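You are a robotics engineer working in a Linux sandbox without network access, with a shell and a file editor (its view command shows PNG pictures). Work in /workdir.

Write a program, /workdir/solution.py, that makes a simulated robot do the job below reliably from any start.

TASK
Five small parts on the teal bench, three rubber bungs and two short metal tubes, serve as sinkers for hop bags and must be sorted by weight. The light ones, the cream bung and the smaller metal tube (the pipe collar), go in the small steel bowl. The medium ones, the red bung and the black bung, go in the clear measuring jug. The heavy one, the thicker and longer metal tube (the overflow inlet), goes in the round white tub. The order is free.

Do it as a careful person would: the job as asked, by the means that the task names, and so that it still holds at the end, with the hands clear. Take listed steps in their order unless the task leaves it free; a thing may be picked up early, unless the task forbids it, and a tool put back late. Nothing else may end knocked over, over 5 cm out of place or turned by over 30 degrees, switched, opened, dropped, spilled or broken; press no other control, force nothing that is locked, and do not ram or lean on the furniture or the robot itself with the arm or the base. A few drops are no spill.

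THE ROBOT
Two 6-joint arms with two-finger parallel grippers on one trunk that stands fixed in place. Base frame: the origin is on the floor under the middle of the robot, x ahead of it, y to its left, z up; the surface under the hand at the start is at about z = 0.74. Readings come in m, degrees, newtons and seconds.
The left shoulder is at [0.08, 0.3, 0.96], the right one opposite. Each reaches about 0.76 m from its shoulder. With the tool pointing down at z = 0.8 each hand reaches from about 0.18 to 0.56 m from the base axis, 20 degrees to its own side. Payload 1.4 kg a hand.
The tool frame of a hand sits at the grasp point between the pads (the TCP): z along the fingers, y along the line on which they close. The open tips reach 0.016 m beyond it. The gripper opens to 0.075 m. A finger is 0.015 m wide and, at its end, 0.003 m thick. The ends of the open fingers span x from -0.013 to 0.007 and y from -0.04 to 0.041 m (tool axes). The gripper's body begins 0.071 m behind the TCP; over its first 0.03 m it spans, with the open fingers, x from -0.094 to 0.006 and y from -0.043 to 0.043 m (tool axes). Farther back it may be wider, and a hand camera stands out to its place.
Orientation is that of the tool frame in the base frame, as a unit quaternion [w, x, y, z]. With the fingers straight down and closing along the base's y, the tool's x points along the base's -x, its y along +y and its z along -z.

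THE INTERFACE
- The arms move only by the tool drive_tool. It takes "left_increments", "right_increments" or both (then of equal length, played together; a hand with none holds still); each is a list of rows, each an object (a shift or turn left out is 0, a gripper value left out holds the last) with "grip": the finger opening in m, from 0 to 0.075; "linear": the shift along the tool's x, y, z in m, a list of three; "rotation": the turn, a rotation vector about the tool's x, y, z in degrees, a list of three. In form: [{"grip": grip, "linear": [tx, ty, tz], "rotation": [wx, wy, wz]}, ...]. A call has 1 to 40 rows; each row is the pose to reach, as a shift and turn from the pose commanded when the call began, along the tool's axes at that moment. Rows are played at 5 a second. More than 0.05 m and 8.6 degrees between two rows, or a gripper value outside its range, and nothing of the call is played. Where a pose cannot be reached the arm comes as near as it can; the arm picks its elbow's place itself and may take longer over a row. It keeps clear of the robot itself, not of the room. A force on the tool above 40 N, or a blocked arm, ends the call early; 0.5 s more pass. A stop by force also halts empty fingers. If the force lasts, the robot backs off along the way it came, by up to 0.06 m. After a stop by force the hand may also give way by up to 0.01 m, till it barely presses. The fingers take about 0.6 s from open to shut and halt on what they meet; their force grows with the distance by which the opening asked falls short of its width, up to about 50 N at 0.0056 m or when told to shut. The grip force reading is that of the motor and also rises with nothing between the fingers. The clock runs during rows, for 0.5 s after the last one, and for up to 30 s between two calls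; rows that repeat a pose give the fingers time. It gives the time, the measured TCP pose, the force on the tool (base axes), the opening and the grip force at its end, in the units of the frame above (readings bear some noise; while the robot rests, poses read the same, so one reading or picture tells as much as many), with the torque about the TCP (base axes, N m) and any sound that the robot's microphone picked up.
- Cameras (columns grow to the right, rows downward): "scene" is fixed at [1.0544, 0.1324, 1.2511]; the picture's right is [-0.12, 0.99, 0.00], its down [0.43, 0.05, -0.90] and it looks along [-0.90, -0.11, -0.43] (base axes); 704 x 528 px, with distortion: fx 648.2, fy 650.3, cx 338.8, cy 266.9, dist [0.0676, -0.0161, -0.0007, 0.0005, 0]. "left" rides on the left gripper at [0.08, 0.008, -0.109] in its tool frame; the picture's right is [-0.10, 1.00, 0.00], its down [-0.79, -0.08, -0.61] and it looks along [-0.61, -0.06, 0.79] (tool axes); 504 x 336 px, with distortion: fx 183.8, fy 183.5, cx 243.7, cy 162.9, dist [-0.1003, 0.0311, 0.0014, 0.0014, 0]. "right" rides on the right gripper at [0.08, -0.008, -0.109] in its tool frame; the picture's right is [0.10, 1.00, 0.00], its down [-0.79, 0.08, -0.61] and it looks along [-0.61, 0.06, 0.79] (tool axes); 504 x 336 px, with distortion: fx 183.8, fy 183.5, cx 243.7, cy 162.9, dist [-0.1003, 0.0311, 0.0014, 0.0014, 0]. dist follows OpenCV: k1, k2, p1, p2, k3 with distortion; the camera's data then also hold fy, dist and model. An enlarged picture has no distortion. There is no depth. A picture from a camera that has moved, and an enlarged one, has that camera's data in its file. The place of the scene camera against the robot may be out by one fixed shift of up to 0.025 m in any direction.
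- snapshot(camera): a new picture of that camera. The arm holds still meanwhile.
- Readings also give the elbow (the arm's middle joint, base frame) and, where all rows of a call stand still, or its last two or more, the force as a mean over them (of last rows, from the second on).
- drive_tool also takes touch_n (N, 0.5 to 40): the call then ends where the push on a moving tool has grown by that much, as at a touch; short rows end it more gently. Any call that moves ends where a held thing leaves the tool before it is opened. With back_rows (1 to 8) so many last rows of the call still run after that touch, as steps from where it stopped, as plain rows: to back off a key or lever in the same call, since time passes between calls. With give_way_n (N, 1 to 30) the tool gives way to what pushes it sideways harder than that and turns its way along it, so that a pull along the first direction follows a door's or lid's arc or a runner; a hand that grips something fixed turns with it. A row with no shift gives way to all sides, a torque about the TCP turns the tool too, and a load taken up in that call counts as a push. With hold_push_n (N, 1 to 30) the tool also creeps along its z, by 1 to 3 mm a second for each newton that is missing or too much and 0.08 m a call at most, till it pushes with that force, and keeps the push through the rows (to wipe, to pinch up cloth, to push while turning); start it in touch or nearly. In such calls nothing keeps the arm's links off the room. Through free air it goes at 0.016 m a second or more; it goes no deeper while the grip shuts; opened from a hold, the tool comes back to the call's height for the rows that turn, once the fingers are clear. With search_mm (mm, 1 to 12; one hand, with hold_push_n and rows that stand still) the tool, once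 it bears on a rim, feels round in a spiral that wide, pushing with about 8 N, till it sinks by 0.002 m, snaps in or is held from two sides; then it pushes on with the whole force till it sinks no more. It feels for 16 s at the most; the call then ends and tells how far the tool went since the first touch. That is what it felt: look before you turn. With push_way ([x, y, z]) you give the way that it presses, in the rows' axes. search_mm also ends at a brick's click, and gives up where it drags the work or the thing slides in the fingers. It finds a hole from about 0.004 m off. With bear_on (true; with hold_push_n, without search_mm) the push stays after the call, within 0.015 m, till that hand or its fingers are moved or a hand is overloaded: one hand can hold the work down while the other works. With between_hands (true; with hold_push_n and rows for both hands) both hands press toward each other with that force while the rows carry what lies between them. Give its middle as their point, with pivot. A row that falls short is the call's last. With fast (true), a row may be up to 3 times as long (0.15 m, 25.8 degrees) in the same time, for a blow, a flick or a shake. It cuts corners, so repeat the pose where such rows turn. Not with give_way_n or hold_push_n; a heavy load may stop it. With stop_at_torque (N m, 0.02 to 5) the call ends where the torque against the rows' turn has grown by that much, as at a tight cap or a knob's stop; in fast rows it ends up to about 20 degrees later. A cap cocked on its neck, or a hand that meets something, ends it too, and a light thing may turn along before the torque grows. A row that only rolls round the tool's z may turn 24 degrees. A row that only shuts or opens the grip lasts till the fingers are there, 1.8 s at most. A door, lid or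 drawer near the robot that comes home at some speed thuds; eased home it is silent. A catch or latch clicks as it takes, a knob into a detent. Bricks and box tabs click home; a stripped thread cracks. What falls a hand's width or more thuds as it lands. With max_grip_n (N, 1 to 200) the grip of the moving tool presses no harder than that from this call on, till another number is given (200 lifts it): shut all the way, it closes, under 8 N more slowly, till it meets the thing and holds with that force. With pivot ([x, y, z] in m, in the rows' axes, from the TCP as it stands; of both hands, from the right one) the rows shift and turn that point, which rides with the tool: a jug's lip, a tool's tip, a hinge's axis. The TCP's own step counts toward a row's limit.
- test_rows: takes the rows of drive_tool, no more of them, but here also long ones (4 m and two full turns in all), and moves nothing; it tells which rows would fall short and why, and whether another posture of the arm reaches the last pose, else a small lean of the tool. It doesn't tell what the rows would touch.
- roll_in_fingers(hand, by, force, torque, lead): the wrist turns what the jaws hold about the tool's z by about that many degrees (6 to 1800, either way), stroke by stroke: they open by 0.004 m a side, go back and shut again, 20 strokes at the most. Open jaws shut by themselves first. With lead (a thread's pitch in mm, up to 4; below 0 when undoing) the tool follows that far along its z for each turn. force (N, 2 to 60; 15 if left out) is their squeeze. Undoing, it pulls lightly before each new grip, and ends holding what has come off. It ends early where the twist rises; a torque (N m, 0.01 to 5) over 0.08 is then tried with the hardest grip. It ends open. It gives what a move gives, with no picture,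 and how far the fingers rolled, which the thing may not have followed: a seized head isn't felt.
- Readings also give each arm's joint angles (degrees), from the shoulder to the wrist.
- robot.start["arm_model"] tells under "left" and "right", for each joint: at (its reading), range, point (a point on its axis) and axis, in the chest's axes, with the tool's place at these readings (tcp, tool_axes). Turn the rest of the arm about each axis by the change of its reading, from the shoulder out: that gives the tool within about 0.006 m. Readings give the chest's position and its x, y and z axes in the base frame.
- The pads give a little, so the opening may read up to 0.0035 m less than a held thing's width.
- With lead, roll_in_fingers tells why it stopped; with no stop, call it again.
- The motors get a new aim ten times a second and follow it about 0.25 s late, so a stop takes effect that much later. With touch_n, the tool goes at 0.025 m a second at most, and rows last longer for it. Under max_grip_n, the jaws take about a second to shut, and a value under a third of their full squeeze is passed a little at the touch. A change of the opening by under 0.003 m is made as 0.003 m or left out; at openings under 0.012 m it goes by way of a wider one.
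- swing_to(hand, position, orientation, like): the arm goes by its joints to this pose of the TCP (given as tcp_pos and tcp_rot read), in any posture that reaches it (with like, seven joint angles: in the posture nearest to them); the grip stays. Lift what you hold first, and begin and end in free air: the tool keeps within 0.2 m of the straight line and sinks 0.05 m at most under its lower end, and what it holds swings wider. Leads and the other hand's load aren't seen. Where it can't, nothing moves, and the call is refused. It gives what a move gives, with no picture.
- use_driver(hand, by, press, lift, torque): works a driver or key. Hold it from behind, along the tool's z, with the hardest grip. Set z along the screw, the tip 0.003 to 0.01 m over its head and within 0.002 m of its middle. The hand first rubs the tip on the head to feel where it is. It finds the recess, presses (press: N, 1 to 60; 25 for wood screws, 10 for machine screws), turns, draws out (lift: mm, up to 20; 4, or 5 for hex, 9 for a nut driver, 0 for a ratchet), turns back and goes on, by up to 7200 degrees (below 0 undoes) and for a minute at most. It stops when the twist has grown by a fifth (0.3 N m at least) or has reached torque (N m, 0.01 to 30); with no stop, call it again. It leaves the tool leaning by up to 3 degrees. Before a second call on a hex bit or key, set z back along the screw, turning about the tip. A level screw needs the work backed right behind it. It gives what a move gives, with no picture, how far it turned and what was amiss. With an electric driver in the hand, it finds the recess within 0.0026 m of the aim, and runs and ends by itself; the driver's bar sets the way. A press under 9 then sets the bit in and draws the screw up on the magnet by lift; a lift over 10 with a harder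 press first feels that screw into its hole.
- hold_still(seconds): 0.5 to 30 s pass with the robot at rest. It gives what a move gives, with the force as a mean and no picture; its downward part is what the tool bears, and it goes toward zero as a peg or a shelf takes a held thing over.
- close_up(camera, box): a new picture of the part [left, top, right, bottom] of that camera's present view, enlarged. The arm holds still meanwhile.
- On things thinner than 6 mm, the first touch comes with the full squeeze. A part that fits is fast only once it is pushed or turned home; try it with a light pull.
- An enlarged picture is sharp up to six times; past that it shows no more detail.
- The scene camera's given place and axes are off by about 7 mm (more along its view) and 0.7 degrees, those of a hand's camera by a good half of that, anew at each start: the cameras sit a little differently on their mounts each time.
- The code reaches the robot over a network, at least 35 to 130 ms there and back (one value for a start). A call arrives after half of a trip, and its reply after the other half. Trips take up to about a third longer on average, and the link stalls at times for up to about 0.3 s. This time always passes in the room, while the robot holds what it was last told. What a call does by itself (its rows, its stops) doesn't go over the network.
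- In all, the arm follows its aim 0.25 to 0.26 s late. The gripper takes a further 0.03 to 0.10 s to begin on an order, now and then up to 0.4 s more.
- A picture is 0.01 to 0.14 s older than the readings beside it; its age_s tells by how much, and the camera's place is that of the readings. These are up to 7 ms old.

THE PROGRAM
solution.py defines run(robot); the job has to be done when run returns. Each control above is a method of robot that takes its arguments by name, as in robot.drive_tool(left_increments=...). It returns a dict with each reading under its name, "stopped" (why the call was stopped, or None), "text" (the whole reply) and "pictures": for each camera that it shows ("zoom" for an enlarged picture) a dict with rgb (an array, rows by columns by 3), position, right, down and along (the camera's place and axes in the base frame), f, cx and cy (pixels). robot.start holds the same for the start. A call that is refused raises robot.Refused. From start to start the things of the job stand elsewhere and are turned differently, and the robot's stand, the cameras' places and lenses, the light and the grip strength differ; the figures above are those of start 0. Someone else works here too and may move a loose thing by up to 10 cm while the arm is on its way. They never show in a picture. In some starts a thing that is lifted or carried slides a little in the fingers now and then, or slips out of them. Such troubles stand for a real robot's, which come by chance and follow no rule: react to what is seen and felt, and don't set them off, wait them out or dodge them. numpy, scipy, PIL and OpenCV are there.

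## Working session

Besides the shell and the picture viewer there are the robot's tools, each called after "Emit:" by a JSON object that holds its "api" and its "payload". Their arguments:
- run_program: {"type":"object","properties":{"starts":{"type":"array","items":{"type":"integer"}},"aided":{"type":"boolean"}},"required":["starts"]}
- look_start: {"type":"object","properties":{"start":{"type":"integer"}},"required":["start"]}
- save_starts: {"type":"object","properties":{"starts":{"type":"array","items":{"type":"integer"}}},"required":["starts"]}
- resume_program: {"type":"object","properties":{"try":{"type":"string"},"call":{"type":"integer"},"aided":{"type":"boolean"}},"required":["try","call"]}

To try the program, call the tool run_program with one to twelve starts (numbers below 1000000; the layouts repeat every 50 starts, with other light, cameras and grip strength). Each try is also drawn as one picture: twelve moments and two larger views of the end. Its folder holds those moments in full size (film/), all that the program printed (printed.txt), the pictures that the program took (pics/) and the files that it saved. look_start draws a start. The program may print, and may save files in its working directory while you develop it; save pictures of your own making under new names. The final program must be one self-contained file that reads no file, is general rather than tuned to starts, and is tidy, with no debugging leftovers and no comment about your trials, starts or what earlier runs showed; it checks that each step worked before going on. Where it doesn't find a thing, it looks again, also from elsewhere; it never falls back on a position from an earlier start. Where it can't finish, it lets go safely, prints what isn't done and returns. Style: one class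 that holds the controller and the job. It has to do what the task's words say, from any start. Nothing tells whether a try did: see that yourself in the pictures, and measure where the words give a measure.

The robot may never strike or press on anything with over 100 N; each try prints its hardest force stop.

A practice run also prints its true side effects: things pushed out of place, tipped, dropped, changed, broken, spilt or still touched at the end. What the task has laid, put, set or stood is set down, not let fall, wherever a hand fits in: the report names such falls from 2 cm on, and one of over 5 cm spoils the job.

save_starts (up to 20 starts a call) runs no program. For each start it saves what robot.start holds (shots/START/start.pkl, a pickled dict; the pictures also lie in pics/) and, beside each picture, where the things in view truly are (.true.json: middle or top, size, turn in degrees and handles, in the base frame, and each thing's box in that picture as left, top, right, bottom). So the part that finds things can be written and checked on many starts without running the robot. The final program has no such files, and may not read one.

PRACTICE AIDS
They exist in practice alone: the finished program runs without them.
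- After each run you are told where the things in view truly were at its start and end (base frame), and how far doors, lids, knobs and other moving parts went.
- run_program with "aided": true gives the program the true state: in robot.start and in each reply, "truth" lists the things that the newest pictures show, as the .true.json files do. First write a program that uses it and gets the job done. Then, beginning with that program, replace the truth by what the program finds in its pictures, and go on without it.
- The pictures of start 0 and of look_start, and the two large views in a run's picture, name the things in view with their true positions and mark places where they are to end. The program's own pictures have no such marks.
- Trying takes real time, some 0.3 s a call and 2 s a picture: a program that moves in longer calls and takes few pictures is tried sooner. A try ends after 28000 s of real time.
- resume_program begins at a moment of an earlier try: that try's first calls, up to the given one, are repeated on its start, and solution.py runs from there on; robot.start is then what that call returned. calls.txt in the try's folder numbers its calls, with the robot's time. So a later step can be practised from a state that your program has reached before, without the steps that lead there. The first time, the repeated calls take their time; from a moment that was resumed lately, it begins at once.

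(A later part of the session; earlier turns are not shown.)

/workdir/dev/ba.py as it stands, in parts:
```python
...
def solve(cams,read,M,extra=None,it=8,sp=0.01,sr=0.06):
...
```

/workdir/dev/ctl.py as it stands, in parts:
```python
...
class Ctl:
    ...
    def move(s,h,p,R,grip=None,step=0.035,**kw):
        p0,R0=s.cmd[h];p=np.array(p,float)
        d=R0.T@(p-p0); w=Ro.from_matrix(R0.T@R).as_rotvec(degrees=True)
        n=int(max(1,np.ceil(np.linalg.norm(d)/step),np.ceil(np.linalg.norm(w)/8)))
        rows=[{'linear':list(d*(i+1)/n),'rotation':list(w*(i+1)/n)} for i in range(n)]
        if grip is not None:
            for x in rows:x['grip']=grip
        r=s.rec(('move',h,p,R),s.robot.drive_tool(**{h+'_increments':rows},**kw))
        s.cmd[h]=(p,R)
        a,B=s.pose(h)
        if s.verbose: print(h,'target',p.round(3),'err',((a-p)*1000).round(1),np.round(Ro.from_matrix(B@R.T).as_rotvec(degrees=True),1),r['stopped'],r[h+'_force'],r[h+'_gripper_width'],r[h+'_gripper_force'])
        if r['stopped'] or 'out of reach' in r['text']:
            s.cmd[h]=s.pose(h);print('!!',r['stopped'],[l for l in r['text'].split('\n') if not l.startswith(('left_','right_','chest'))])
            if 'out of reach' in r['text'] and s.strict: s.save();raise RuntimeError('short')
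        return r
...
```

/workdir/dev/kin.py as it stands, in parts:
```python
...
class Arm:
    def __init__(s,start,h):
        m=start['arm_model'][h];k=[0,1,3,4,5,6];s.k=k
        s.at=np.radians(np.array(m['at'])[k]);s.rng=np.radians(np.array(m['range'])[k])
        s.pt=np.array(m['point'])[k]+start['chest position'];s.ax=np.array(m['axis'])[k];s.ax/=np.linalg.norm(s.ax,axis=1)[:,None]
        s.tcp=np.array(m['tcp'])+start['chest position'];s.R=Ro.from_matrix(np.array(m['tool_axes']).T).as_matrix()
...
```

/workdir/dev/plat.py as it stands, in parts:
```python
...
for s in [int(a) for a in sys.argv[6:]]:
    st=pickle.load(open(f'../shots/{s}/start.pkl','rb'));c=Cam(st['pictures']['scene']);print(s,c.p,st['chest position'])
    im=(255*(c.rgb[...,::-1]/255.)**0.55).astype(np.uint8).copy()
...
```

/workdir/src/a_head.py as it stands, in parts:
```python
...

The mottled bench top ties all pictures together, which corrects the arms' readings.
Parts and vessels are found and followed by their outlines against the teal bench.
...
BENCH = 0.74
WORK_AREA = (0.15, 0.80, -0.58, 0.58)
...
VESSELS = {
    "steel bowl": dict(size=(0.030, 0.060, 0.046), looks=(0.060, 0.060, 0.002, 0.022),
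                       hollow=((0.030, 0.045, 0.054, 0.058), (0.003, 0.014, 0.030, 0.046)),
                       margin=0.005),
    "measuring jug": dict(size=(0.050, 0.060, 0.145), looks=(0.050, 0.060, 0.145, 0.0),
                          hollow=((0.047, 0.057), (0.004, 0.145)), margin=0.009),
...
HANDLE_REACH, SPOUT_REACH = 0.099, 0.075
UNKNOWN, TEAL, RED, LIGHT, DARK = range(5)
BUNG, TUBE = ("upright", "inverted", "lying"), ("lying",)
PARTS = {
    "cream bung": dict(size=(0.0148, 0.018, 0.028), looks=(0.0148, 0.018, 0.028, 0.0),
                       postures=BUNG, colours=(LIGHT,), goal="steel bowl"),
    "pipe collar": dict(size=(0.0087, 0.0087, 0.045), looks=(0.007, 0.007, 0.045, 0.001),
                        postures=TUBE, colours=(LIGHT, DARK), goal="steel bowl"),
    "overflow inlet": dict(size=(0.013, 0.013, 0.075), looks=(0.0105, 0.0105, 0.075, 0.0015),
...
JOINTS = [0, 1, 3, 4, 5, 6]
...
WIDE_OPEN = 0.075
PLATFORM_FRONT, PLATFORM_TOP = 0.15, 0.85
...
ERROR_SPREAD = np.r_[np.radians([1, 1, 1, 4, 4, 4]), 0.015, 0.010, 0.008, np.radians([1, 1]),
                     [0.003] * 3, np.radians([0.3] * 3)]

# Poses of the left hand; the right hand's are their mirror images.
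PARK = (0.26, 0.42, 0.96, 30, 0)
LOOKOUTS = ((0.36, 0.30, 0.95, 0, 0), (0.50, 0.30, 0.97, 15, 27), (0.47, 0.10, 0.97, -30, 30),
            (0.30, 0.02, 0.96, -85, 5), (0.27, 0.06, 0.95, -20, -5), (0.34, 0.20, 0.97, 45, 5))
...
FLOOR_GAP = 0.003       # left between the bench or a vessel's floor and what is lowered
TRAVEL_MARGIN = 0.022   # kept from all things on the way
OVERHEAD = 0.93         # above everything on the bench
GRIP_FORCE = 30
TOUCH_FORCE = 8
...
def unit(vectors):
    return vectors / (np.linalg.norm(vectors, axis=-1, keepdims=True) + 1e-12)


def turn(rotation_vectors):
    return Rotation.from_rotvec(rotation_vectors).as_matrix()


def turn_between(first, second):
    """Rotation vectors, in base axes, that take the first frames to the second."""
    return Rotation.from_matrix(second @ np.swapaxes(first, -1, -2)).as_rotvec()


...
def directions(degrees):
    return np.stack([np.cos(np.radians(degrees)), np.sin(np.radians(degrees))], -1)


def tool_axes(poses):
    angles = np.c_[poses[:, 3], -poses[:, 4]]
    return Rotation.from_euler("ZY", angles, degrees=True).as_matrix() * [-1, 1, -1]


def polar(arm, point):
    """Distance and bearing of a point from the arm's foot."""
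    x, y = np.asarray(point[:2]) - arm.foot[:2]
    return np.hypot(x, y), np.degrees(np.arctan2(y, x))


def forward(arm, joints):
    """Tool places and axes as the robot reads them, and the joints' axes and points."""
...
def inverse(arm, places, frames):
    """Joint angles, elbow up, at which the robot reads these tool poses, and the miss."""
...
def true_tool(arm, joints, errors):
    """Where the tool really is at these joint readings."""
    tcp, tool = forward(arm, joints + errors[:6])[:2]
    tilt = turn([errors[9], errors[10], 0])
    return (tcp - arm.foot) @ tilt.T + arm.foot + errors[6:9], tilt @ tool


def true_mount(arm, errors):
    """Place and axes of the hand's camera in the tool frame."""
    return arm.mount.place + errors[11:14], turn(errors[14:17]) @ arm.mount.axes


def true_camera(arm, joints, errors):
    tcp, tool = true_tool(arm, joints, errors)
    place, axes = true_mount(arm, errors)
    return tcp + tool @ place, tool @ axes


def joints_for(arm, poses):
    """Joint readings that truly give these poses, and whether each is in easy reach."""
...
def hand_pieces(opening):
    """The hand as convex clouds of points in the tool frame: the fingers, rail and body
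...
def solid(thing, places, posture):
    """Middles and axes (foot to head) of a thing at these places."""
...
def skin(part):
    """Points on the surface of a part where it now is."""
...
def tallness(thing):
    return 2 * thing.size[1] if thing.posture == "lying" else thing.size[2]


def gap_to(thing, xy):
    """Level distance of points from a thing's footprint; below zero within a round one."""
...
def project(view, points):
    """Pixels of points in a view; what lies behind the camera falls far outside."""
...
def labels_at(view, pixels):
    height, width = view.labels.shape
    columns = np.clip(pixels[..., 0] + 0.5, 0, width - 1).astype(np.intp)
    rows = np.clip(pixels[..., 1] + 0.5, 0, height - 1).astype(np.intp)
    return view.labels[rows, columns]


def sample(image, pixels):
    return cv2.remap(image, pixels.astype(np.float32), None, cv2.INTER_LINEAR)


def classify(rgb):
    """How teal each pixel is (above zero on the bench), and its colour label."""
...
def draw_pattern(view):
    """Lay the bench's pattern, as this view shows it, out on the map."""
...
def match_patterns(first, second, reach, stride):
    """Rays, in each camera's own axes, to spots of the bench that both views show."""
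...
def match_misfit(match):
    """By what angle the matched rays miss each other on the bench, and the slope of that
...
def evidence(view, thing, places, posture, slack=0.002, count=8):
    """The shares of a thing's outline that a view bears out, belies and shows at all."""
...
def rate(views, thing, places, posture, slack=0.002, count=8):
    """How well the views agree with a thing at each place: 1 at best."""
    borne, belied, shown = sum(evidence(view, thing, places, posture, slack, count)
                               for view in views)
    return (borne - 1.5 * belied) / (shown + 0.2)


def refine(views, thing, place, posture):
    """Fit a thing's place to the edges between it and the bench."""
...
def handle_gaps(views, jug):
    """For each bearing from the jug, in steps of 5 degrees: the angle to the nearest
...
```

```bash
cd /workdir/src; cat > b_class.py <<'EOF'

def camera(arm, place, axes):
    return SimpleNamespace(place=place, axes=axes, **arm.lens)


def camera_axes(picture):
    axes = np.transpose([picture[key] for key in ("right", "down", "along")])
    return Rotation.from_matrix(axes).as_matrix()


def find_tips(arm, views):
    """The fingertips in the tool frame, each with the pixel at which the views show it."""
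    teal = np.percentile([view.teal for view in views], 75, axis=0).astype(np.float32)
    steps = np.arange(-14, 14, 0.25)
    tips = []
    for side in (-1, 1):
        tip = np.array([0.004, side * (views[0].opening / 2 + 0.0025), 0.0155])
        guess = project(camera(arm, *true_mount(arm, arm.errors)), tip)
        finger = sample(teal, guess + np.stack(np.meshgrid(steps, steps), -1)) < 0
        top = finger.any(1).argmax()
        if 0 < top < len(steps) - 12 and 0 < finger[top + 12].sum() < 40:
            tips.append((tip, guess + [steps[finger[top + 12]].mean(), steps[top]]))
    return tips


def hide_hand(view):
    """Mark the hand, what it holds and the picture's border as telling nothing."""
    arm = view.arm
    own = camera(arm, *true_mount(arm, arm.errors))
    hidden = np.zeros_like(view.labels)
    for piece in hand_pieces(view.opening)[:4] + ([arm.load.points] if arm.load else []):
        cv2.fillConvexPoly(hidden, cv2.convexHull(project(own, piece).astype(np.int32)), 1)
    hidden[[0, -1]] = hidden[:, [0, -1]] = 1
    view.labels[cv2.dilate(hidden, np.ones((9, 9))) > 0] = UNKNOWN


def arm_misfit(arm, views, errors):
    """How badly these errors of an arm explain its views, in spreads; six per view first."""
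    places, axes = true_camera(arm, np.array([view.joints for view in views]), errors)
    strays = np.c_[[view.place for view in views] - places,
                   turn_between(axes, np.array([view.axes for view in views]))]
    own = camera(arm, *true_mount(arm, errors))
    tips = [project(own, tip) - pixel for tip, pixel in arm.tips]
    home = true_tool(arm, arm.home[None], errors)[0][0] - arm.tcp
    return np.r_[(strays / VIEW_SPREAD).ravel(), np.ravel(tips) / 0.7, home / 0.005,
                 errors / ERROR_SPREAD]


# ---------------------------------------------------------------- the controller

class Sorter:
    """Controls both arms and does the job. A step that fails raises RuntimeError."""

    def __init__(self, robot):
        self.robot = robot
        self.reading = robot.start
        self.arms = [self.new_arm("left", 1), self.new_arm("right", -1)]
        self.vessels = {name: self.new_thing(name, postures=("upright",), colours=(), **facts)
                        for name, facts in VESSELS.items()}
        self.parts = [self.new_thing(name, **facts) for name, facts in PARTS.items()]
        self.jug = self.vessels["measuring jug"]
        self.things = sorted([*self.vessels.values(), *self.parts], key=lambda t: -t.size[1])
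        self.views = []

    def new_arm(self, name, side):
        model, picture = self.reading["arm_model"][name], self.reading["pictures"][name]
        chest, chest_axes = (np.array(self.reading[key]) for key in ("chest position", "chest axes"))
        points = chest + np.array(model["point"])[JOINTS] @ chest_axes
        tcp = chest + model["tcp"] @ chest_axes
        tool = Rotation.from_matrix((model["tool_axes"] @ chest_axes).T).as_matrix()
        limits = np.array(model["range"])[JOINTS] + [6, -6]
        limits[2, 0] = 35
        return SimpleNamespace(
            name=name, side=side, home=np.radians(model["at"])[JOINTS], limits=np.radians(limits),
            point=points, foot=points[0], axis=unit(np.array(model["axis"])[JOINTS] @ chest_axes),
            tcp=tcp, tool=tool, errors=np.zeros(len(ERROR_SPREAD)), tips=[], load=None,
            mount=SimpleNamespace(place=(picture["position"] - tcp) @ tool,
                                  axes=tool.T @ camera_axes(picture)),
            lens=dict(focal=np.array([picture["f"], picture["fy"]]), distortion=picture["dist"],
                      centre=np.array([picture["cx"], picture["cy"]])))

    @staticmethod
    def new_thing(name, **facts):
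        """state: lost, found (on the bench), held or sorted."""
        return SimpleNamespace(name=name, state="lost", place=None, posture=facts["postures"][0],
                               views=[], **facts)

    # ------------------------------------------------------------ readings and moves

    def tool(self, arm):
        """The tool's place and axes as the robot reads them."""
        w, x, y, z = self.reading[f"{arm.name}_tcp_rot"]
        return (np.array(self.reading[f"{arm.name}_tcp_pos"]),
                Rotation.from_quat([x, y, z, w]).as_matrix())

    def joints(self, arm):
        tcp, tool = self.tool(arm)
        return inverse(arm, tcp[None], tool[None])[0]

    def pose(self, arm):
        (tcp,), (tool,) = true_tool(arm, self.joints(arm), arm.errors)
        heading = np.degrees(np.arctan2(-tool[0, 1], tool[1, 1]))
        pitch = np.degrees(np.arctan2(tool[:2, 2] @ directions(heading), -tool[2, 2]))
        return np.r_[tcp, heading, pitch]

    def opening(self, arm):
        return self.reading[f"{arm.name}_gripper_width"]

    def rows(self, arm, joints):
        """Rows from where the tool is read, so that each call makes up for the last one's lag."""
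        tcp, tool = self.tool(arm)
        places, frames = forward(arm, joints)[:2]
        turns = np.degrees(turn_between(tool, frames) @ tool)
        return [dict(linear=shift.tolist(), rotation=rotation.tolist())
                for shift, rotation in zip((places - tcp) @ tool, turns)]

    def allowed(self, arm, poses):
        """Whether the arm can go through these poses and stay clear of the robot."""
        joints, reached = joints_for(arm, poses)
        if not reached.all():
            return False
        rows = self.rows(arm, joints[np.linspace(0, len(joints) - 1, 16).astype(int)])
        return "fall short" not in self.robot.test_rows(**{f"{arm.name}_increments": rows})["text"]

    def play(self, arm, rows, **options):
        """One call of the drive. True if it ended at a touch."""
        self.reading = self.robot.drive_tool(**{f"{arm.name}_increments": rows}, **options)
        if arm.load and self.opening(arm) < arm.load.width / 2:
            part = self.unload(arm, "lost")
            raise RuntimeError(f"the {part.name} slipped out of the fingers")
        if "out of reach" in self.reading["text"]:
            raise RuntimeError(f"the {arm.name} arm fell short")
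        if self.reading["stopped"] and "touch_n" not in options:
            raise RuntimeError(f"the {arm.name} arm was stopped: {self.reading['stopped']}")
        return bool(self.reading["stopped"])

    def drive(self, arm, poses, **options):
        """Go through these poses, slowly with a load. True if it ended at a touch."""
        joints = np.r_[self.joints(arm), joints_for(arm, poses)[0]]
        places, frames = forward(arm, joints)[:2]
        shifts = np.linalg.norm(np.diff(places, axis=0), axis=1)
        turns = np.degrees(np.linalg.norm(turn_between(frames[:-1], frames[1:]), axis=1))
        efforts = np.maximum(shifts / (0.022 if arm.load else 0.035), turns / 6)
        marks = np.r_[0, np.cumsum(efforts + 1e-6)]
        stops = np.linspace(0, marks[-1], int(marks[-1]) + 2)[1:]
        joints = np.transpose([np.interp(stops, marks, column) for column in joints.T])
        for leg in np.array_split(joints, len(joints) // 28 + 1):
            rows = self.rows(arm, leg)
            if self.play(arm, rows + rows[-1:], **options):
                return True
        return False

    def grip(self, arm, opening):
        self.play(arm, [dict(grip=float(opening))] * 3, max_grip_n=GRIP_FORCE)

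    def rise(self, arm, least=0.0):
        """Go straight up till the hand and its load are clear of all things."""
        pose = self.pose(arm)
        top = max(self.clear_heights(pose[None], self.bulk(arm))[0], pose[2] + least)
        if top > pose[2] + 0.005:
            column = np.linspace(pose, np.r_[pose[:2], top, pose[3:]], 9)[1:]
            self.drive(arm, np.array([self.within_reach(arm, step) for step in column]))

    def travel(self, arm, goal, cruise=0.0):
        """Go to the goal above all things, and on the way no lower than cruise."""
        self.rise(arm)
        for path in self.routes(arm, goal, cruise):
            if self.allowed(arm, path):
                self.drive(arm, path)
                return
        raise RuntimeError(f"the {arm.name} arm has no clear way")

    def descend(self, arm, goal):
        """Lower straight to the goal in short steps, till it is there or rests on something."""
        touches = 0
        for _ in range(14):
            pose = self.pose(arm)
            above, beside = pose[2] - goal[2], np.linalg.norm(pose[:2] - goal[:2])
            if abs(above) < 0.0015 and beside < 0.002:
                return
            step = goal.copy()
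            if above > 0.012:
                step[2] = max(goal[2] + 0.008, pose[2] - (0.03 if beside < 0.004 else 0.008))
            touched = self.drive(arm, step[None], touch_n=TOUCH_FORCE)
            touches = touches + 1 if touched and self.pose(arm)[2] > pose[2] - 0.003 else touched
            if touches > 1:
                return

    def park(self, arm):
        goal = np.multiply(PARK, [1, arm.side, 1, arm.side, 1])
        if np.linalg.norm(self.pose(arm)[:3] - goal[:3]) > 0.03:
            self.travel(arm, goal, OVERHEAD)

    def make_room(self, arm):
        for other in self.arms:
            if other is not arm:
                self.park(other)

    # ------------------------------------------------------------ seeing

    def new_view(self, arm, picture=None):
        picture = picture or self.robot.snapshot(camera=arm.name)["pictures"][arm.name]
        tool = camera_axes(picture) @ arm.mount.axes.T
        joints = inverse(arm, (picture["position"] - tool @ arm.mount.place)[None], tool[None])[0]
        (place,), (axes,) = true_camera(arm, joints, arm.errors)
        view = camera(arm, place, axes)
        view.arm, view.joints, view.opening = arm, joints[0], self.opening(arm)
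        view.teal, view.labels = classify(picture["rgb"])
        return view

    def tie(self, free, pairs, reach, stride):
        """Match pairs of views, and fit the free views' poses and their arms' errors to that."""
        matches = [match for pair in pairs if (match := match_patterns(*pair, reach, stride))]
        arms = [arm for arm in self.arms if any(view.arm is arm for view in free)]
        unknowns = [(arm, len(ERROR_SPREAD)) for arm in arms] + [(view, 6) for view in free]
        ends = np.cumsum([count for _, count in unknowns])
        columns = {id(item): np.arange(end - count, end) for (item, count), end in zip(unknowns, ends)}
        fixed = ends[-1] + np.arange(6)
        for tolerance in 0.004 * np.maximum(1, reach / 2.0 ** np.arange(1, 7)):
            normal, pull = np.zeros((ends[-1] + 6,) * 2), np.zeros(ends[-1] + 6)
            for match in matches:
                misfit, slope = match_misfit(match)
                weight = tolerance / (tolerance ** 2 + (misfit ** 2).sum(1, keepdims=True))
                slope = (slope * weight[..., None]).reshape(-1, 12)
                both = np.r_[columns.get(id(match.first), fixed), columns.get(id(match.second), fixed)]
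                normal[np.ix_(both, both)] += slope.T @ slope
                pull[both] -= slope.T @ (misfit * weight).ravel()
            for arm in arms:
                views = [view for view in self.views + free if view.arm is arm]
                misfit = arm_misfit(arm, views, arm.errors)
                slope = np.zeros((len(misfit), len(pull)))
                for column, nudge in zip(columns[id(arm)], 1e-5 * np.eye(len(ERROR_SPREAD))):
                    slope[:, column] = (arm_misfit(arm, views, arm.errors + nudge) - misfit) / 1e-5
                for i, view in enumerate(views):
                    slope[6 * i + np.arange(6), columns.get(id(view), fixed)] = 1 / VIEW_SPREAD
                normal += slope.T @ slope
                pull -= slope.T @ misfit
            step = np.linalg.solve(normal[:-6, :-6], pull[:-6])
            for arm in arms:
                arm.errors = arm.errors + step[columns[id(arm)]]
            for view in free:
                shift, rotation = step[columns[id(view)]].reshape(2, 3)
                view.place, view.axes = view.place + shift, turn(rotation) @ view.axes
        for view in free:
            draw_pattern(view)
        return matches

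    def calibrate(self):
        """Look the bench over with both hands; learn the arms' errors and find all things."""
        views = [self.new_view(arm, self.robot.start["pictures"][arm.name]) for arm in self.arms]
        for arm in self.arms:
            for lookout in self.lookouts(arm):
                self.travel(arm, lookout)
                views.append(self.new_view(arm))
            self.park(arm)
            arm.tips = find_tips(arm, [view for view in views if view.arm is arm])
        for view in views:
            draw_pattern(view)
        for reach in (30, 12, 4):
            self.tie(views, combinations(views, 2), reach, 20)
        for view in views:
            hide_hand(view)
        self.views = views
        for thing in self.things:
            thing.views = list(views)
            self.seek(thing)

    @staticmethod
    def lookouts(arm):
        return np.multiply(LOOKOUTS, [1, arm.side, 1, arm.side, 1])

    def look(self, arm):
        """Take a picture, tie it to the earlier ones and bring all things up to date."""
        view = self.new_view(arm)
        draw_pattern(view)
        partners = sorted(self.views, key=lambda old: -np.vdot(old.cover, view.cover))[:4]
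        for reach in (9, 3):
            matches = self.tie([view], [(view, old) for old in partners], reach, 12)
        hide_hand(view)
        if sum(len(match.rays) for match in matches) > 30:
            self.views.append(view)
        for thing in self.things:
            if thing.state == "found":
                self.follow(thing, view)
            elif thing.state == "lost":
                thing.views = thing.views[-5:] + [view]
                self.seek(thing)
        return view

    def follow(self, thing, view):
        """Check a thing against a new view: it is there still, has been moved or is gone."""
        borne, belied, shown = evidence(view, thing, thing.place[None], thing.posture)[:, 0]
        if belied > 0.12:
            stays = rate([view], thing, thing.place[None], thing.posture)[0]
            score, place, posture = self.search(thing, [view])
            if score > max(stays + 0.2, 0.5):
                thing.views = [view]
                self.settle(thing, place, posture)
                return
            if belied > borne:
                thing.state, thing.views = "lost", [view]
                return
        if borne > 0.2:
            thing.views = thing.views[-7:] + [view]
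            self.settle(thing, refine(thing.views, thing, thing.place, thing.posture), thing.posture)

    def seek(self, thing):
        score, place, posture = self.search(thing, thing.views)
        if score > (0.55 if thing.colours else 0.4):
            self.settle(thing, place, posture)

    def settle(self, thing, place, posture):
        """Note where a thing stands; what is in it goes along."""
        for part in self.parts:
            if part.state == "sorted" and part.goal == thing.name:
                part.place[:2] += place[:2] - thing.place[:2]
        thing.state, thing.place, thing.posture = "found", place, posture
        if thing is self.jug:
            thing.handle = handle_gaps(thing.views, thing)

    def search(self, thing, views):
        """The best score, place and posture for a thing anywhere on the bench."""
        radius = thing.looks[0]
        step = max(0.003, radius / 8)
        x0, x1, y0, y1 = WORK_AREA
        grid = np.moveaxis(np.mgrid[x0:x1:step, y0:y1:step], 0, -1)
        vacant = np.ones(grid.shape[:2], bool)
        for other in self.things:
            if other is not thing and other.state == "found":
                vacant &= gap_to(other, grid) > radius / 3
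        best = -1.0, None, None
        for posture in thing.postures:
            level = solid(thing, np.zeros((1, 3)), posture)[0][0, 2] + thing.looks[3]
            points = np.dstack([grid, np.full(vacant.shape, level)])
            labels = np.array([labels_at(view, project(view, points)) for view in views])
            filled = (labels == TEAL).sum(0) <= 0.25 * (labels > TEAL).sum(0)
            depth = step * cv2.distanceTransform(np.uint8(filled), cv2.DIST_L2, 5)
            likely = (vacant & np.isin(labels, thing.colours or (RED, LIGHT, DARK)).any(0)
                      & (depth > 0.5 * radius) & (depth < 1.4 * radius + step))
            yaws = np.arange(0, 360 if posture != thing.postures[0] else 180, 15)
            yaws = yaws if posture == "lying" else yaws[:1]
            places = np.c_[np.repeat(grid[likely], len(yaws), 0), np.tile(yaws, likely.sum())]
            if not len(places):
                continue
            for count, keep in ((2, 300), (8, 1)):
                scores = rate(views, thing, places, posture, step, count)
                places = places[np.argsort(-scores)[:keep]]
            place = refine(views, thing, places[0], posture)
            score = rate(views, thing, place[None], posture)[0]
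            score -= 0.08 * (posture != thing.postures[0])
            if score > best[0]:
                best = score, place, posture
        return best

    def sight(self, arm, thing):
        """Look till a picture shows the thing, from further places if need be."""
        others = []
        if thing.place is not None:
            distance, bearing = polar(arm, thing.place)
            others = [self.within_reach(arm, np.r_[
                arm.foot[:2] + max(0.25, distance - 0.03) * directions(bearing + swing),
                OVERHEAD + 0.02, bearing + swing, 10]) for swing in (0, 15 * arm.side)]
        for lookout in [None, *others]:
            if lookout is not None:
                self.travel(arm, lookout, OVERHEAD)
            view = self.look(arm)
            if thing.state == "found" and thing.views[-1] is view:
                return
        if thing.state == "found":
            thing.state, thing.views = "lost", []
        raise RuntimeError(f"the {thing.name} is not in sight")

    def look_for(self, things):
        """Go round the lookouts till none of these things is lost."""
        for arm in sorted(self.arms, key=lambda arm: arm.side * self.pose(arm)[1]):
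            for lookout in self.lookouts(arm):
                if all(thing.state != "lost" for thing in things):
                    return
                self.make_room(arm)
                self.travel(arm, lookout, OVERHEAD)
                self.look(arm)

    # ------------------------------------------------------------ planning

    def bulk(self, arm, opening=None):
        """Points on the hand and its load, in the tool frame."""
        pieces = hand_pieces(self.opening(arm) if opening is None else opening)
        return np.concatenate(pieces + ([arm.load.points] if arm.load else []))

    def lowest(self, poses, bulk, margin, hollow=None, ignore=None):
        """How low each pose can be taken from above and keep the margin from all things.
        Vessels count as filled, but for the hollow one."""
        offsets = bulk @ tool_axes(poses).transpose(0, 2, 1)
        xy = poses[:, None, :2] + offsets[..., :2]
        heights = np.where(xy[..., 0] < PLATFORM_FRONT + margin, PLATFORM_TOP + margin,
                           BENCH + FLOOR_GAP)
        for thing in self.things:
            if thing is ignore or thing.place is None or thing.state == "held":
                continue
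            gaps = gap_to(thing, xy) - (0.1 if thing.state == "lost" and not thing.colours else 0)
            near = gaps < margin + (HANDLE_REACH - thing.size[1] if thing is self.jug else 0)
            radii = gaps[near] + thing.size[1]
            tops = np.full(len(radii), tallness(thing) + margin)
            if thing is self.jug:
                x, y = (xy[near] - thing.place[:2]).T
                bearings = np.rint(np.degrees(np.arctan2(y, x)) / 5).astype(int)
                aside = [radii * np.sin(np.radians(np.minimum(90, thing.handle[(bearings + i) % 72])))
                         for i in (0, 36)]
                tops *= ((gaps[near] < margin) | (aside[0] < 0.012 + margin)
                         | ((aside[1] < 0.02 + margin) & (radii < SPOUT_REACH + margin)))
            if thing is hollow:
                inside = radii + margin < thing.hollow[0][-1]
                tops[inside] = np.interp(radii[inside] + margin, *thing.hollow) + FLOOR_GAP
            heights[near] = np.maximum(heights[near], BENCH + tops)
        return (heights - offsets[..., 2]).max(1)

    def clear_heights(self, poses, bulk):
        return self.lowest(poses, bulk, TRAVEL_MARGIN) + 0.015

    @staticmethod
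    def within_reach(arm, pose):
        """The pose, leaned outward and drawn in as little as the arm needs to reach it."""
        bearing = polar(arm, pose)[1]
        changes = sorted(product(range(0, 45, 3), (0, 0.5, 1), (0, 0.03, 0.06, 0.1, 0.15)),
                         key=lambda change: np.dot(change, (1, 30, 500)))
        poses = np.array([pose + np.r_[-draw * directions(bearing), 0, swing * (bearing - pose[3]), lean]
                          for lean, swing, draw in changes])
        return poses[joints_for(arm, poses)[1].argmax()]

    def routes(self, arm, goal, cruise):
        """Arcs round the arm's foot to the goal, each as low as is clear; the best first."""
        start, bulk = self.pose(arm), self.bulk(arm)
        along = np.linspace(0, 1, 25)[:, None]
        ends = [np.r_[polar(arm, pose), pose[3:]] for pose in (start, goal)]
        routes = []
        for bend, lean in product((0, -0.05, -0.1, -0.15, 0.05), (0, 15, 30)):
            arc = (1 - along) * ends[0] + along * ends[1] + np.sin(np.pi * along) * [bend, 0, 0, lean]
            path = np.c_[arm.foot[:2] + arc[:, :1] * directions(arc[:, 1]), 0 * along, arc[:, 2:]]
            way = np.r_[0, np.cumsum(np.linalg.norm(np.diff(path * [1, 1, 0, 0.001, 0.001], axis=0), axis=1))]
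            heights = np.minimum(cruise, np.minimum(start[2] + 2 * way, goal[2] + 2 * (way[-1] - way)))
            heights = np.maximum(heights, self.clear_heights(path, bulk))
            heights[[0, -1]] = np.maximum(heights[[0, -1]], [start[2], goal[2]])
            heights = (heights - 1.5 * np.abs(way - way[:, None])).max(1)
            path[:, 2] = np.minimum(np.maximum.accumulate(heights),
                                    np.maximum.accumulate(heights[::-1])[::-1])
            cost = way[-1] + 2 * path[:, 2].max() + abs(bend) + 0.002 * lean
            for vessel in self.vessels.values():
                if arm.load and vessel.name != arm.load.part.goal and vessel.place is not None:
                    cost += 8 * way[-1] * np.mean(gap_to(vessel, path[:, :2]) < 0.03)
            routes.append((cost, np.r_[np.linspace(start, path[0], 5)[1:-1], path,
                                       np.linspace(path[-1], goal, 5)[1:]]))
        return [path for _, path in sorted(routes, key=lambda route: route[0])]

    def choose(self, arm, poses, hovers, openings, costs, earlier, ask):
        """The cheapest pose that the arm can come down to from its hover height, or None.
        An earlier choice is kept unless another is clearly better."""
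        if earlier:
            costs = costs + np.minimum(1.5, np.abs(poses - earlier.pose) @ [60, 60, 0, 0.1, 0.1])
        order = [i for i in np.argsort(costs) if np.isfinite(costs[i])]
        if not order:
            return None
        poses, tops = poses[order], poses[order]
        tops[:, 2] = hovers[order]
        reached = joints_for(arm, poses)[1] & joints_for(arm, tops + [0, 0, 0.01, 0, 0])[1]
        for k in np.flatnonzero(reached)[:25]:
            if not ask or self.allowed(arm, np.linspace(tops[k], poses[k], 4)):
                return SimpleNamespace(pose=poses[k], hover=tops[k], opening=openings[order[k]],
                                       cost=costs[order[k]])
        return None

    def plan_grasp(self, arm, part, pitch, earlier=None, ask=True):
        """A grasp with room all round, near this pitch and near the arm's own heading."""
        bearing = polar(arm, part.place)[1]
        aim = solid(part, part.place[None], part.posture)[0][0]
        if part.posture == "lying":
            headings = part.place[2] + np.arange(-720, 720, 90 if part.postures is BUNG else 180)
        else:
            headings = np.arange(-165, 180, 15)
            aim[2] += part.size[2] / 2 * (part.posture == "upright")
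        headings = headings[(np.abs(headings - bearing) < 110) & (np.abs(headings) < 170)]
        pitches = np.array([-15, -8, 0, 10, 20, 30, 40])
        options = []
        for heading, gap in product(headings, (0.013, 0.007)):
            width = np.ptp(skin(part)[:, :2] @ directions(heading + 90))
            opening = min(WIDE_OPEN, width + 2 * gap)
            bulk = np.concatenate(hand_pieces(opening))
            poses = np.array([(0, 0, 0, heading, lean) for lean in pitches], float)
            axes = tool_axes(poses)
            poses[:, :3] = aim - axes @ [-0.003, 0, -0.005]
            sunk = np.maximum(0, BENCH + FLOOR_GAP - poses[:, 2] - (axes[:, 2] @ bulk.T).min(1))
            poses[:, :3] += axes[:, :, 2] * (sunk / axes[:, 2, 2])[:, None]
            room = sum(self.lowest(poses, bulk, margin, ignore=part) < poses[:, 2] + 1e-4
                       for margin in (0.003, 0.006, 0.010, 0.016))
            costs = (np.array([np.inf, 5, 2, 0.7, 0])[room] + 2 * (gap < 0.01)
                     + np.abs(pitches - pitch) / 30 + abs(heading - bearing) / 90)
            hovers = np.maximum(poses[:, 2] + 0.05, self.clear_heights(poses, bulk))
            options.append((poses, hovers, np.full(len(poses), opening), costs))
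        return self.choose(arm, *map(np.concatenate, zip(*options)), earlier, ask)

    def plan_release(self, arm, vessel, earlier=None):
        """The pose from which the load has the least way to fall into the vessel."""
        load = arm.load
        opening = min(WIDE_OPEN, load.width + 0.009)
        bulk = self.bulk(arm, opening)
        shallow = vessel.size[2] < 0.06
        first = shallow and sum(part.goal == vessel.name and part.state != "sorted"
                                for part in self.parts) > 1
        bearing = polar(arm, vessel.place)[1]
        grid = np.array(list(product(
            np.arange(-0.024, 0.025, 0.012 if shallow else 0.004),
            np.arange(-0.028, 0.029, 0.007) if shallow else [0],
            15 * round(bearing / 15) + np.arange(-45, 46, 15), np.arange(0, 56, 5))))
        poses = np.c_[np.zeros((len(grid), 3)), grid[:, 2:]]
        axes = tool_axes(poses)
        spots = grid[:, :1] * directions(grid[:, 2]) + grid[:, 1:2] * directions(grid[:, 2] + 90)
        middles = axes @ load.points.mean(0)
        poses[:, :2] = vessel.place[:2] + spots - middles[:, :2]
        poses[:, 2] = self.lowest(poses, bulk, vessel.margin, hollow=vessel)
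        cargo = poses[:, None, :3] + load.points @ axes.transpose(0, 2, 1)
        within = gap_to(vessel, cargo[..., :2]).max(1) < -0.003 - vessel.margin
        costs = (100 * (poses[:, 2] + middles[:, 2]) + np.abs(grid[:, 2] - bearing) / 90
                 + np.abs(grid[:, 3] - load.pitch) / (20 if shallow else 100)
                 + 15 * np.linalg.norm(spots, axis=1)
                 + 150 * first * np.abs(np.abs(grid[:, 1]) - 0.014))
        costs[~within] = np.inf
        return self.choose(arm, poses, self.clear_heights(poses, bulk), np.full(len(poses), opening),
                           costs, earlier, True)

    def plan_rest(self, arm, wish, earlier=None):
        """A pose that sets the load down on free bench near the wished point."""
        load = arm.load
        opening = min(WIDE_OPEN, load.width + 0.012)
        bulk = self.bulk(arm, opening)
        spots = wish + np.mgrid[-0.12:0.121:0.02, -0.12:0.121:0.02].reshape(2, -1).T
        poses = np.array([(*spot, 0, polar(arm, spot)[1], load.pitch) for spot in spots])
        poses[:, 2] = self.lowest(poses, bulk, 0.01)
        points = np.dstack([spots[:, None] + 0.04 * directions(np.arange(0, 360, 30)),
                            np.full((len(spots), 12), BENCH)])
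        bare = np.any([labels_at(view, project(view, points)) == TEAL for view in self.views], 0)
        costs = (200 * poses[:, 2] + 20 * np.linalg.norm(spots - wish, axis=1)
                 + 3 * (self.lowest(poses, bulk, 0.03) > poses[:, 2] + 0.005) + 20 * (1 - bare.mean(1)))
        return self.choose(arm, poses, self.clear_heights(poses, bulk) + 0.02,
                           np.full(len(poses), opening), costs, earlier, True)

    def reaching_pitch(self, arm, vessel):
        """The least pitch at which the arm reaches over the vessel, or None."""
        distance, bearing = polar(arm, vessel.place)
        spot = arm.foot[:2] + (distance - 0.005) * directions(bearing)
        poses = np.array([(*spot, BENCH + vessel.size[2] + 0.075, bearing, pitch)
                          for pitch in range(0, 56, 5)])
        reached = joints_for(arm, poses)[1]
        return poses[reached.argmax(), 4] if reached.any() else None

    def choose_arm(self, part, vessel):
        """The arm for a part, its grasp and the pitch that suits the vessel."""
        options = []
        for arm in self.arms:
            need = self.reaching_pitch(arm, vessel)
            pitch = 15 if need is None or vessel is self.jug else max(need, 15)
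            grasp = self.plan_grasp(arm, part, pitch, ask=False)
            if grasp:
                options.append((grasp.cost + (20 if need is None else need / 20), arm, grasp, pitch))
        if not options:
            raise RuntimeError(f"no hand can get at the {part.name}")
        return min(options, key=lambda option: option[0])[1:]

    # ------------------------------------------------------------ the job

    def approach(self, arm, thing, planner):
        """Come down to the planner's pose, looking and planning anew at every stage."""
        plan, lowered = None, False
        for _ in range(10):
            if thing:
                self.sight(arm, thing)
            else:
                self.look(arm)
            plan = planner(plan)
            if plan is None:
                raise RuntimeError(f"the {arm.name} hand finds no room")
            off = self.pose(arm) - plan.pose
            beside = np.linalg.norm(off[:2])
            if beside > (0.006 if lowered else 0.015) or np.abs(off[3:]).max() > 4:
                self.travel(arm, plan.hover)
                lowered = False
            elif not lowered:
                if not arm.load:
                    self.grip(arm, plan.opening)
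                self.descend(arm, plan.pose)
                lowered = True
            else:
                return plan, off[2]
        raise RuntimeError(f"the {arm.name} hand doesn't get to its place")

    def pick(self, arm, part, grasp, pitch):
        self.make_room(arm)
        self.rise(arm)
        self.grip(arm, WIDE_OPEN)
        overhead = self.within_reach(arm, np.r_[grasp.hover[:2], max(OVERHEAD, grasp.hover[2]),
                                                grasp.hover[3:]])
        self.travel(arm, overhead, OVERHEAD)
        plan, above = self.approach(arm, part, lambda old: self.plan_grasp(arm, part, pitch, old))
        if above > 0.006:
            raise RuntimeError(f"something keeps the hand off the {part.name}")
        self.grip(arm, 0)
        (tcp,), (tool,) = true_tool(arm, self.joints(arm), arm.errors)
        points = (skin(part) - tcp) @ tool
        points[:, 1] -= points[:, 1].mean()
        width = np.ptp(points[:, 1])
        if not 0.6 * width < self.opening(arm) < width + 0.006:
            self.grip(arm, plan.opening)
            raise RuntimeError(f"the fingers missed the {part.name}")
        arm.load = SimpleNamespace(part=part, points=points, width=width, pitch=plan.pose[4],
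                                   heading=plan.pose[3])
        part.state = "held"
        self.rise(arm, 0.04)

    def unload(self, arm, state):
        """Note that the load has left the hand, and where."""
        load, arm.load = arm.load, None
        (tcp,), (tool,) = true_tool(arm, self.joints(arm), arm.errors)
        part = load.part
        part.place = np.r_[(tcp + tool @ load.points.mean(0))[:2],
                           part.place[2] + self.pose(arm)[3] - load.heading]
        part.state, part.views = state, []
        return part

    def let_go(self, arm, opening, state):
        self.unload(arm, state)
        self.grip(arm, opening)
        self.rise(arm, 0.04)

    def put_in(self, arm, vessel):
        plan, above = self.approach(arm, vessel, lambda old: self.plan_release(arm, vessel, old))
        if above > 0.025:
            raise RuntimeError(f"something keeps the hand out of the {vessel.name}")
        self.grip(arm, 0)
        self.let_go(arm, plan.opening, "sorted")
        self.look(arm)

    def put_down(self, arm, wish):
        plan, _ = self.approach(arm, None, lambda old: self.plan_rest(arm, wish, old))
        self.let_go(arm, plan.opening, "lost")
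        self.look(arm)

    def sort(self, part):
        """One try to get a part into its vessel, or else to where the other arm can take it."""
        vessel = self.vessels[part.goal]
        self.look_for([part, *self.vessels.values()])
        for thing in (part, vessel):
            if thing.state == "lost":
                raise RuntimeError(f"the {thing.name} is nowhere to be seen")
        arm, grasp, pitch = self.choose_arm(part, vessel)
        self.pick(arm, part, grasp, pitch)
        if self.reaching_pitch(arm, vessel) is None:
            self.put_down(arm, np.array([0.32, 0.0]))
        else:
            self.put_in(arm, vessel)

    def recover(self):
        """Set down what a hand still holds, and take the hands up."""
        for arm in self.arms:
            if arm.load:
                self.rise(arm)
                self.put_down(arm, arm.load.part.place[:2])
            self.rise(arm)

    def attempt(self, step, *arguments):
        try:
            step(*arguments)
            return True
        except (RuntimeError, self.robot.Refused) as setback:
            print(f"Setback: {setback}.")
            return False

    def work(self):
        self.calibrate()
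        for _ in range(3):
            for part in self.parts:
                for _ in range(3):
                    if part.state != "sorted" and not self.attempt(self.sort, part):
                        self.attempt(self.recover)
        for arm in self.arms:
            self.attempt(self.park, arm)
        for part in self.parts:
            if part.state != "sorted":
                print(f"Not done: the {part.name} is not in the {part.goal}.")


def run(robot):
    Sorter(robot).work()
EOF
python - <<'EOF'
import re
p='/workdir/src/a_head.py';s=open(p).read()
s=s.replace("""                     [0.003] * 3, np.radians([0.3] * 3)]
""","""                     [0.003] * 3, np.radians([0.3] * 3)]
VIEW_SPREAD = np.r_[[0.0007] * 3, np.radians([0.15] * 3)]
""")
open(p,'w').write(s)
EOF
cat a_head.py b_class.py > sol.py; python -c "import sol"; python --version; wc -l sol.py
```

```text
Python 3.13.15
1115 sol.py
```

```bash
cd /workdir/src; cat > harness.py <<'EOF'

# ======================= DEV HARNESS =======================
import pickle as _pickle, time as _time, traceback as _tb
np.set_printoptions(suppress=True, precision=3, linewidth=200)
_NAMES = {'pipe collar': 'pipe collar', 'overflow inlet': 'overflow inlet', 'weighing bowl': 'steel bowl', 'measuring jug': 'measuring jug', 'grist tub': 'white tub'}
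def _truth_update(T, r):
    for o in r.get('truth', []):
        n = _NAMES.get(o['name'])
        if o['name'] == 'rubber bung':
            n = {36: 'cream bung', 42: 'red bung', 48: 'black bung'}.get(round(max(o['size']) * 1000))
        if n: T[n] = o
class _Spy:
    def __init__(s, robot):
        s.robot = robot; s.start = robot.start; s.Refused = robot.Refused; s.log = [('start', {}, robot.start)]; s.T = {}; s.out = []; s.clock = 0
        _truth_update(s.T, robot.start)
    def say(s, *a):
        s.out.append(f'[{len(s.log)-1:3d} t={s.clock:6.1f}] ' + ' '.join(str(x) for x in a))
    def __getattr__(s, name):
        def call(**kw):
            r = getattr(s.robot, name)(**kw); s.log.append((name, kw, r)); s.clock = r.get('clock', s.clock)
            old = dict(s.T); _truth_update(s.T, r)
            for n in old:
                d = np.array(s.T[n]['centre']) - old[n]['centre']
                if np.linalg.norm(d) > 0.002: s.say('      truth', n, old[n]['centre'], '->', s.T[n]['centre'], s.T[n].get('yaw'), s.T[n].get('tilt'))
            if name == 'test_rows' and 'fall short' in r['text']: s.say('   test_rows:', r['text'][:160].replace('\n', ' '))
            if r.get('stopped'): s.say('   STOPPED:', r['stopped'])
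            snd = [l for l in r.get('text', '').split('\n') if 'sound' in l.lower() or 'heard' in l.lower()]
            if snd: s.say('   SOUND:', snd)
            return r
        return call
def _trace(spy):
    def wrap(name, after):
        f = getattr(Sorter, name)
        def g(self, *a, **k):
            t = _time.process_time()
            try: r = f(self, *a, **k)
            except Exception as e:
                if name in ('sort', 'recover'): spy.say('!!', name, repr(e))
                raise
            m = after(self, r, *a, **k)
            if m is not None: spy.say(name, m, f'({_time.process_time()-t:.1f}s)')
            return r
        setattr(Sorter, name, g)
    def things(self):
        o = []
        for t in self.things:
            if t.state in ('found', 'lost'):
                e = ''
                if t.place is not None and t.name in spy.T and t.state == 'found':
                    c = np.array(spy.T[t.name]['centre'][:2])
                    if t is self.jug: c = c + 0.012 * directions(spy.T[t.name]['yaw'] + _JUGYAW)
                    e = '%+.0f,%+.0f' % tuple(1000 * (t.place[:2] - c))
                o.append(t.name.split()[0][:5] + ('?' if t.state == 'lost' else '*' if t.views[-1] is self._last else '.') + e)
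        return ' '.join(o)
    def looked(self, view, arm):
        self._last = view
        p, a = true_camera(arm, view.joints[None], arm.errors)
        return f"{arm.name[0]} {self.pose(arm)} stray {1000*np.linalg.norm(view.place-p[0]):.1f}mm {np.degrees(np.linalg.norm(turn_between(view.axes,a[0]))):.2f} {'tied' if view is self.views[-1] else 'FREE'} | {things(self)}"
    def calibrated(self, r):
        self._last = None
        return ' '.join(f'{a.name} tips {len(a.tips)} dq {np.degrees(a.errors[:6]).round(1)} mount {(1000*a.errors[11:14]).round(1)}' for a in self.arms) + '\n   ' + things(self) + '\n   ' + ' '.join(f'{t.name}{t.place}' for t in self.things)
    wrap('look', looked); wrap('calibrate', calibrated)
    plan = lambda self, r, *a, **k: None if k.get('ask') is False else (f'{r.pose} hover {r.hover[2]:.3f} open {r.opening:.3f} cost {r.cost:.1f}' if r else 'NONE')
    wrap('plan_grasp', plan); wrap('plan_release', plan); wrap('plan_rest', plan)
    wrap('choose_arm', lambda self, r, part, v: f'=== {part.name} {part.place} {part.posture} {r[0].name} pitch {r[2]}')
    wrap('descend', lambda self, r, arm, goal: f'off {(self.pose(arm)-goal)*[1000,1000,1000,1,1]}')
    wrap('grip', lambda self, r, arm, o: f"{o:.3f} -> {self.opening(arm)} {self.reading[arm.name+'_gripper_force']}N")
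    wrap('search', lambda self, r, thing, views: f'{thing.name} views {len(views)} score {r[0]:.2f} {r[1]} {r[2]}')
    wrap('sort', lambda *a: None); wrap('recover', lambda *a: 'ok')
_JUGYAW = 0
def run(robot):
    spy = _Spy(robot); _trace(spy); t = _time.process_time()
    try:
        s = Sorter(spy)
        getattr(s, _MODE)()
    except Exception:
        spy.say(_tb.format_exc()); print(_tb.format_exc()[-600:])
    spy.say('cpu', _time.process_time() - t)
    print('calls', len(spy.log), 'clock', spy.clock, 'cpu %.0f' % (_time.process_time() - t))
    _pickle.dump(spy.log, open('log.pkl', 'wb')); open('trace.txt', 'w').write('\n'.join(spy.out) + '\n')
EOF
cat > build.sh <<'EOF'
#!/bin/bash
# usage: build.sh final | build.sh MODE
cd /workdir/src
cat a_head.py b_class.py > sol.py
if [ "$1" = final ]; then cp sol.py ../solution.py; else (cat sol.py; echo "_MODE = '$1'"; cat harness.py) > ../solution.py; fi
python -c "import ast;ast.parse(open('/workdir/solution.py').read())"
EOF
chmod +x build.sh; ./build.sh calibrate
export OMP_NUM_THREADS=1 OPENBLAS_NUM_THREADS=1
python - <<'EOF'
import pickle,sol,numpy as np,time
from types import SimpleNamespace as NS
np.set_printoptions(suppress=True,precision=3,linewidth=200)
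st=pickle.load(open('/workdir/shots/0/start.pkl','rb'))
s=sol.Sorter(NS(start=st))
for a in s.arms:
    print(s.pose(a),a.mount.place,np.degrees(s.joints(a)))
    q,ok=sol.joints_for(a,np.r_[s.lookouts(a),[np.multiply(sol.PARK,[1,a.side,1,a.side,1])]]);print(np.degrees(q),ok)
    t=time.time();r=s.routes(a,s.lookouts(a)[0],0);print(time.time()-t,r[0][::5])
print(len(s.bulk(a)))
EOF
```

```text
[ 0.399  0.297  0.885 -0.575  0.461] [ 0.08   0.008 -0.11 ] [[ 0.278 26.689 93.189 59.661 89.539 -0.286]]
[[ -0.025  16.02   93.073  70.903  89.997  -0.018]
 [  1.306  22.329  81.327  50.281  97.322  14.615]
 [ 25.547  22.753  81.747  45.571  87.774  -3.852]
 [ 51.88   25.918  76.508  73.38   87.268 -33.014]
 [ 44.447  23.473  84.05   77.028  87.93   24.372]
 [ 14.733   7.731  97.886  71.852  94.314  59.644]
 [-30.837   1.336 107.801  70.859  89.997  -0.831]] [ True  True  True  True  True  True  True]
0.010569334030151367 [[ 0.399  0.297  0.887 -0.575  0.461]
 [ 0.396  0.297  0.896 -0.527  0.423]
 [ 0.387  0.298  0.909 -0.407  0.326]
 [ 0.379  0.299  0.921 -0.287  0.23 ]
 [ 0.371  0.299  0.933 -0.168  0.134]
 [ 0.363  0.3    0.945 -0.048  0.038]
 [ 0.36   0.3    0.95   0.     0.   ]]
[ 0.397 -0.297  0.884  0.688  0.001] [ 0.081 -0.008 -0.108] [[ 0.372 26.819 93.334 59.852 89.656 -0.313]]
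[[  0.007  16.014  93.076  70.914  90.      0.01 ]
 [  1.336  22.325  81.336  50.287  97.338  14.639]
 [ 25.57   22.763  81.741  45.574  87.787  -3.835]
 [ 51.889  25.945  76.466  73.402  87.27  -33.008]
 [ 44.473  23.506  83.998  77.054  87.931  24.394]
 [ 14.775   7.756  97.852  71.873  94.321  59.683]
 [-30.804   1.308 107.824  70.872  90.     -0.801]] [ True  True  True  True  True  True  True]
0.007643938064575195 [[ 0.397 -0.297  0.887  0.688  0.001]
 [ 0.394 -0.297  0.899  0.63   0.001]
 [ 0.386 -0.298  0.91   0.487  0.001]
 [ 0.379 -0.299  0.922  0.344  0.001]
 [ 0.371 -0.299  0.934  0.201  0.   ]
 [ 0.363 -0.3    0.945  0.057  0.   ]
 [ 0.36  -0.3    0.95   0.     0.   ]]
650
```

```bash
cd /workdir/src; python - <<'EOF'
p='b_class.py';s=open(p).read()
old=s[s.index("        tcp = chest + model[\"tcp\"]"):s.index("    @staticmethod\n    def new_thing")]
new='''        limits = np.array(model["range"])[JOINTS] + [6, -6]
        limits[2, 0] = 35
        arm = SimpleNamespace(
            name=name, side=side, home=np.radians(model["at"])[JOINTS], limits=np.radians(limits),
            point=points, foot=points[0], axis=unit(np.array(model["axis"])[JOINTS] @ chest_axes),
            tcp=chest + model["tcp"] @ chest_axes,
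            tool=Rotation.from_matrix((model["tool_axes"] @ chest_axes).T).as_matrix(),
            lens=dict(focal=np.array([picture["f"], picture["fy"]]), distortion=picture["dist"],
                      centre=np.array([picture["cx"], picture["cy"]])),
            errors=np.zeros(len(ERROR_SPREAD)), tips=[], load=None)
        tcp, tool = self.tool(arm)
        arm.mount = SimpleNamespace(place=(picture["position"] - tcp) @ tool,
                                    axes=tool.T @ camera_axes(picture))
        return arm

'''
s=s.replace(old,new);open(p,'w').write(s)
EOF
./build.sh calibrate; python - <<'EOF'
import pickle,sys;sys.path.insert(0,'/workdir/src')
import sol,numpy as np
from types import SimpleNamespace as NS
for i in range(4):
    s=sol.Sorter(NS(start=pickle.load(open(f'/workdir/shots/{i}/start.pkl','rb'))))
    print([a.mount.place.round(4) for a in s.arms])
EOF
```

```text
[array([ 0.0803,  0.0078, -0.1098]), array([ 0.0807, -0.0082, -0.1086])]
[array([ 0.0799,  0.0076, -0.1099]), array([ 0.0801, -0.0081, -0.1084])]
[array([ 0.0802,  0.0083, -0.1097]), array([ 0.0798, -0.0071, -0.1084])]
[array([ 0.0795,  0.0076, -0.1098]), array([ 0.0797, -0.0085, -0.1089])]
```

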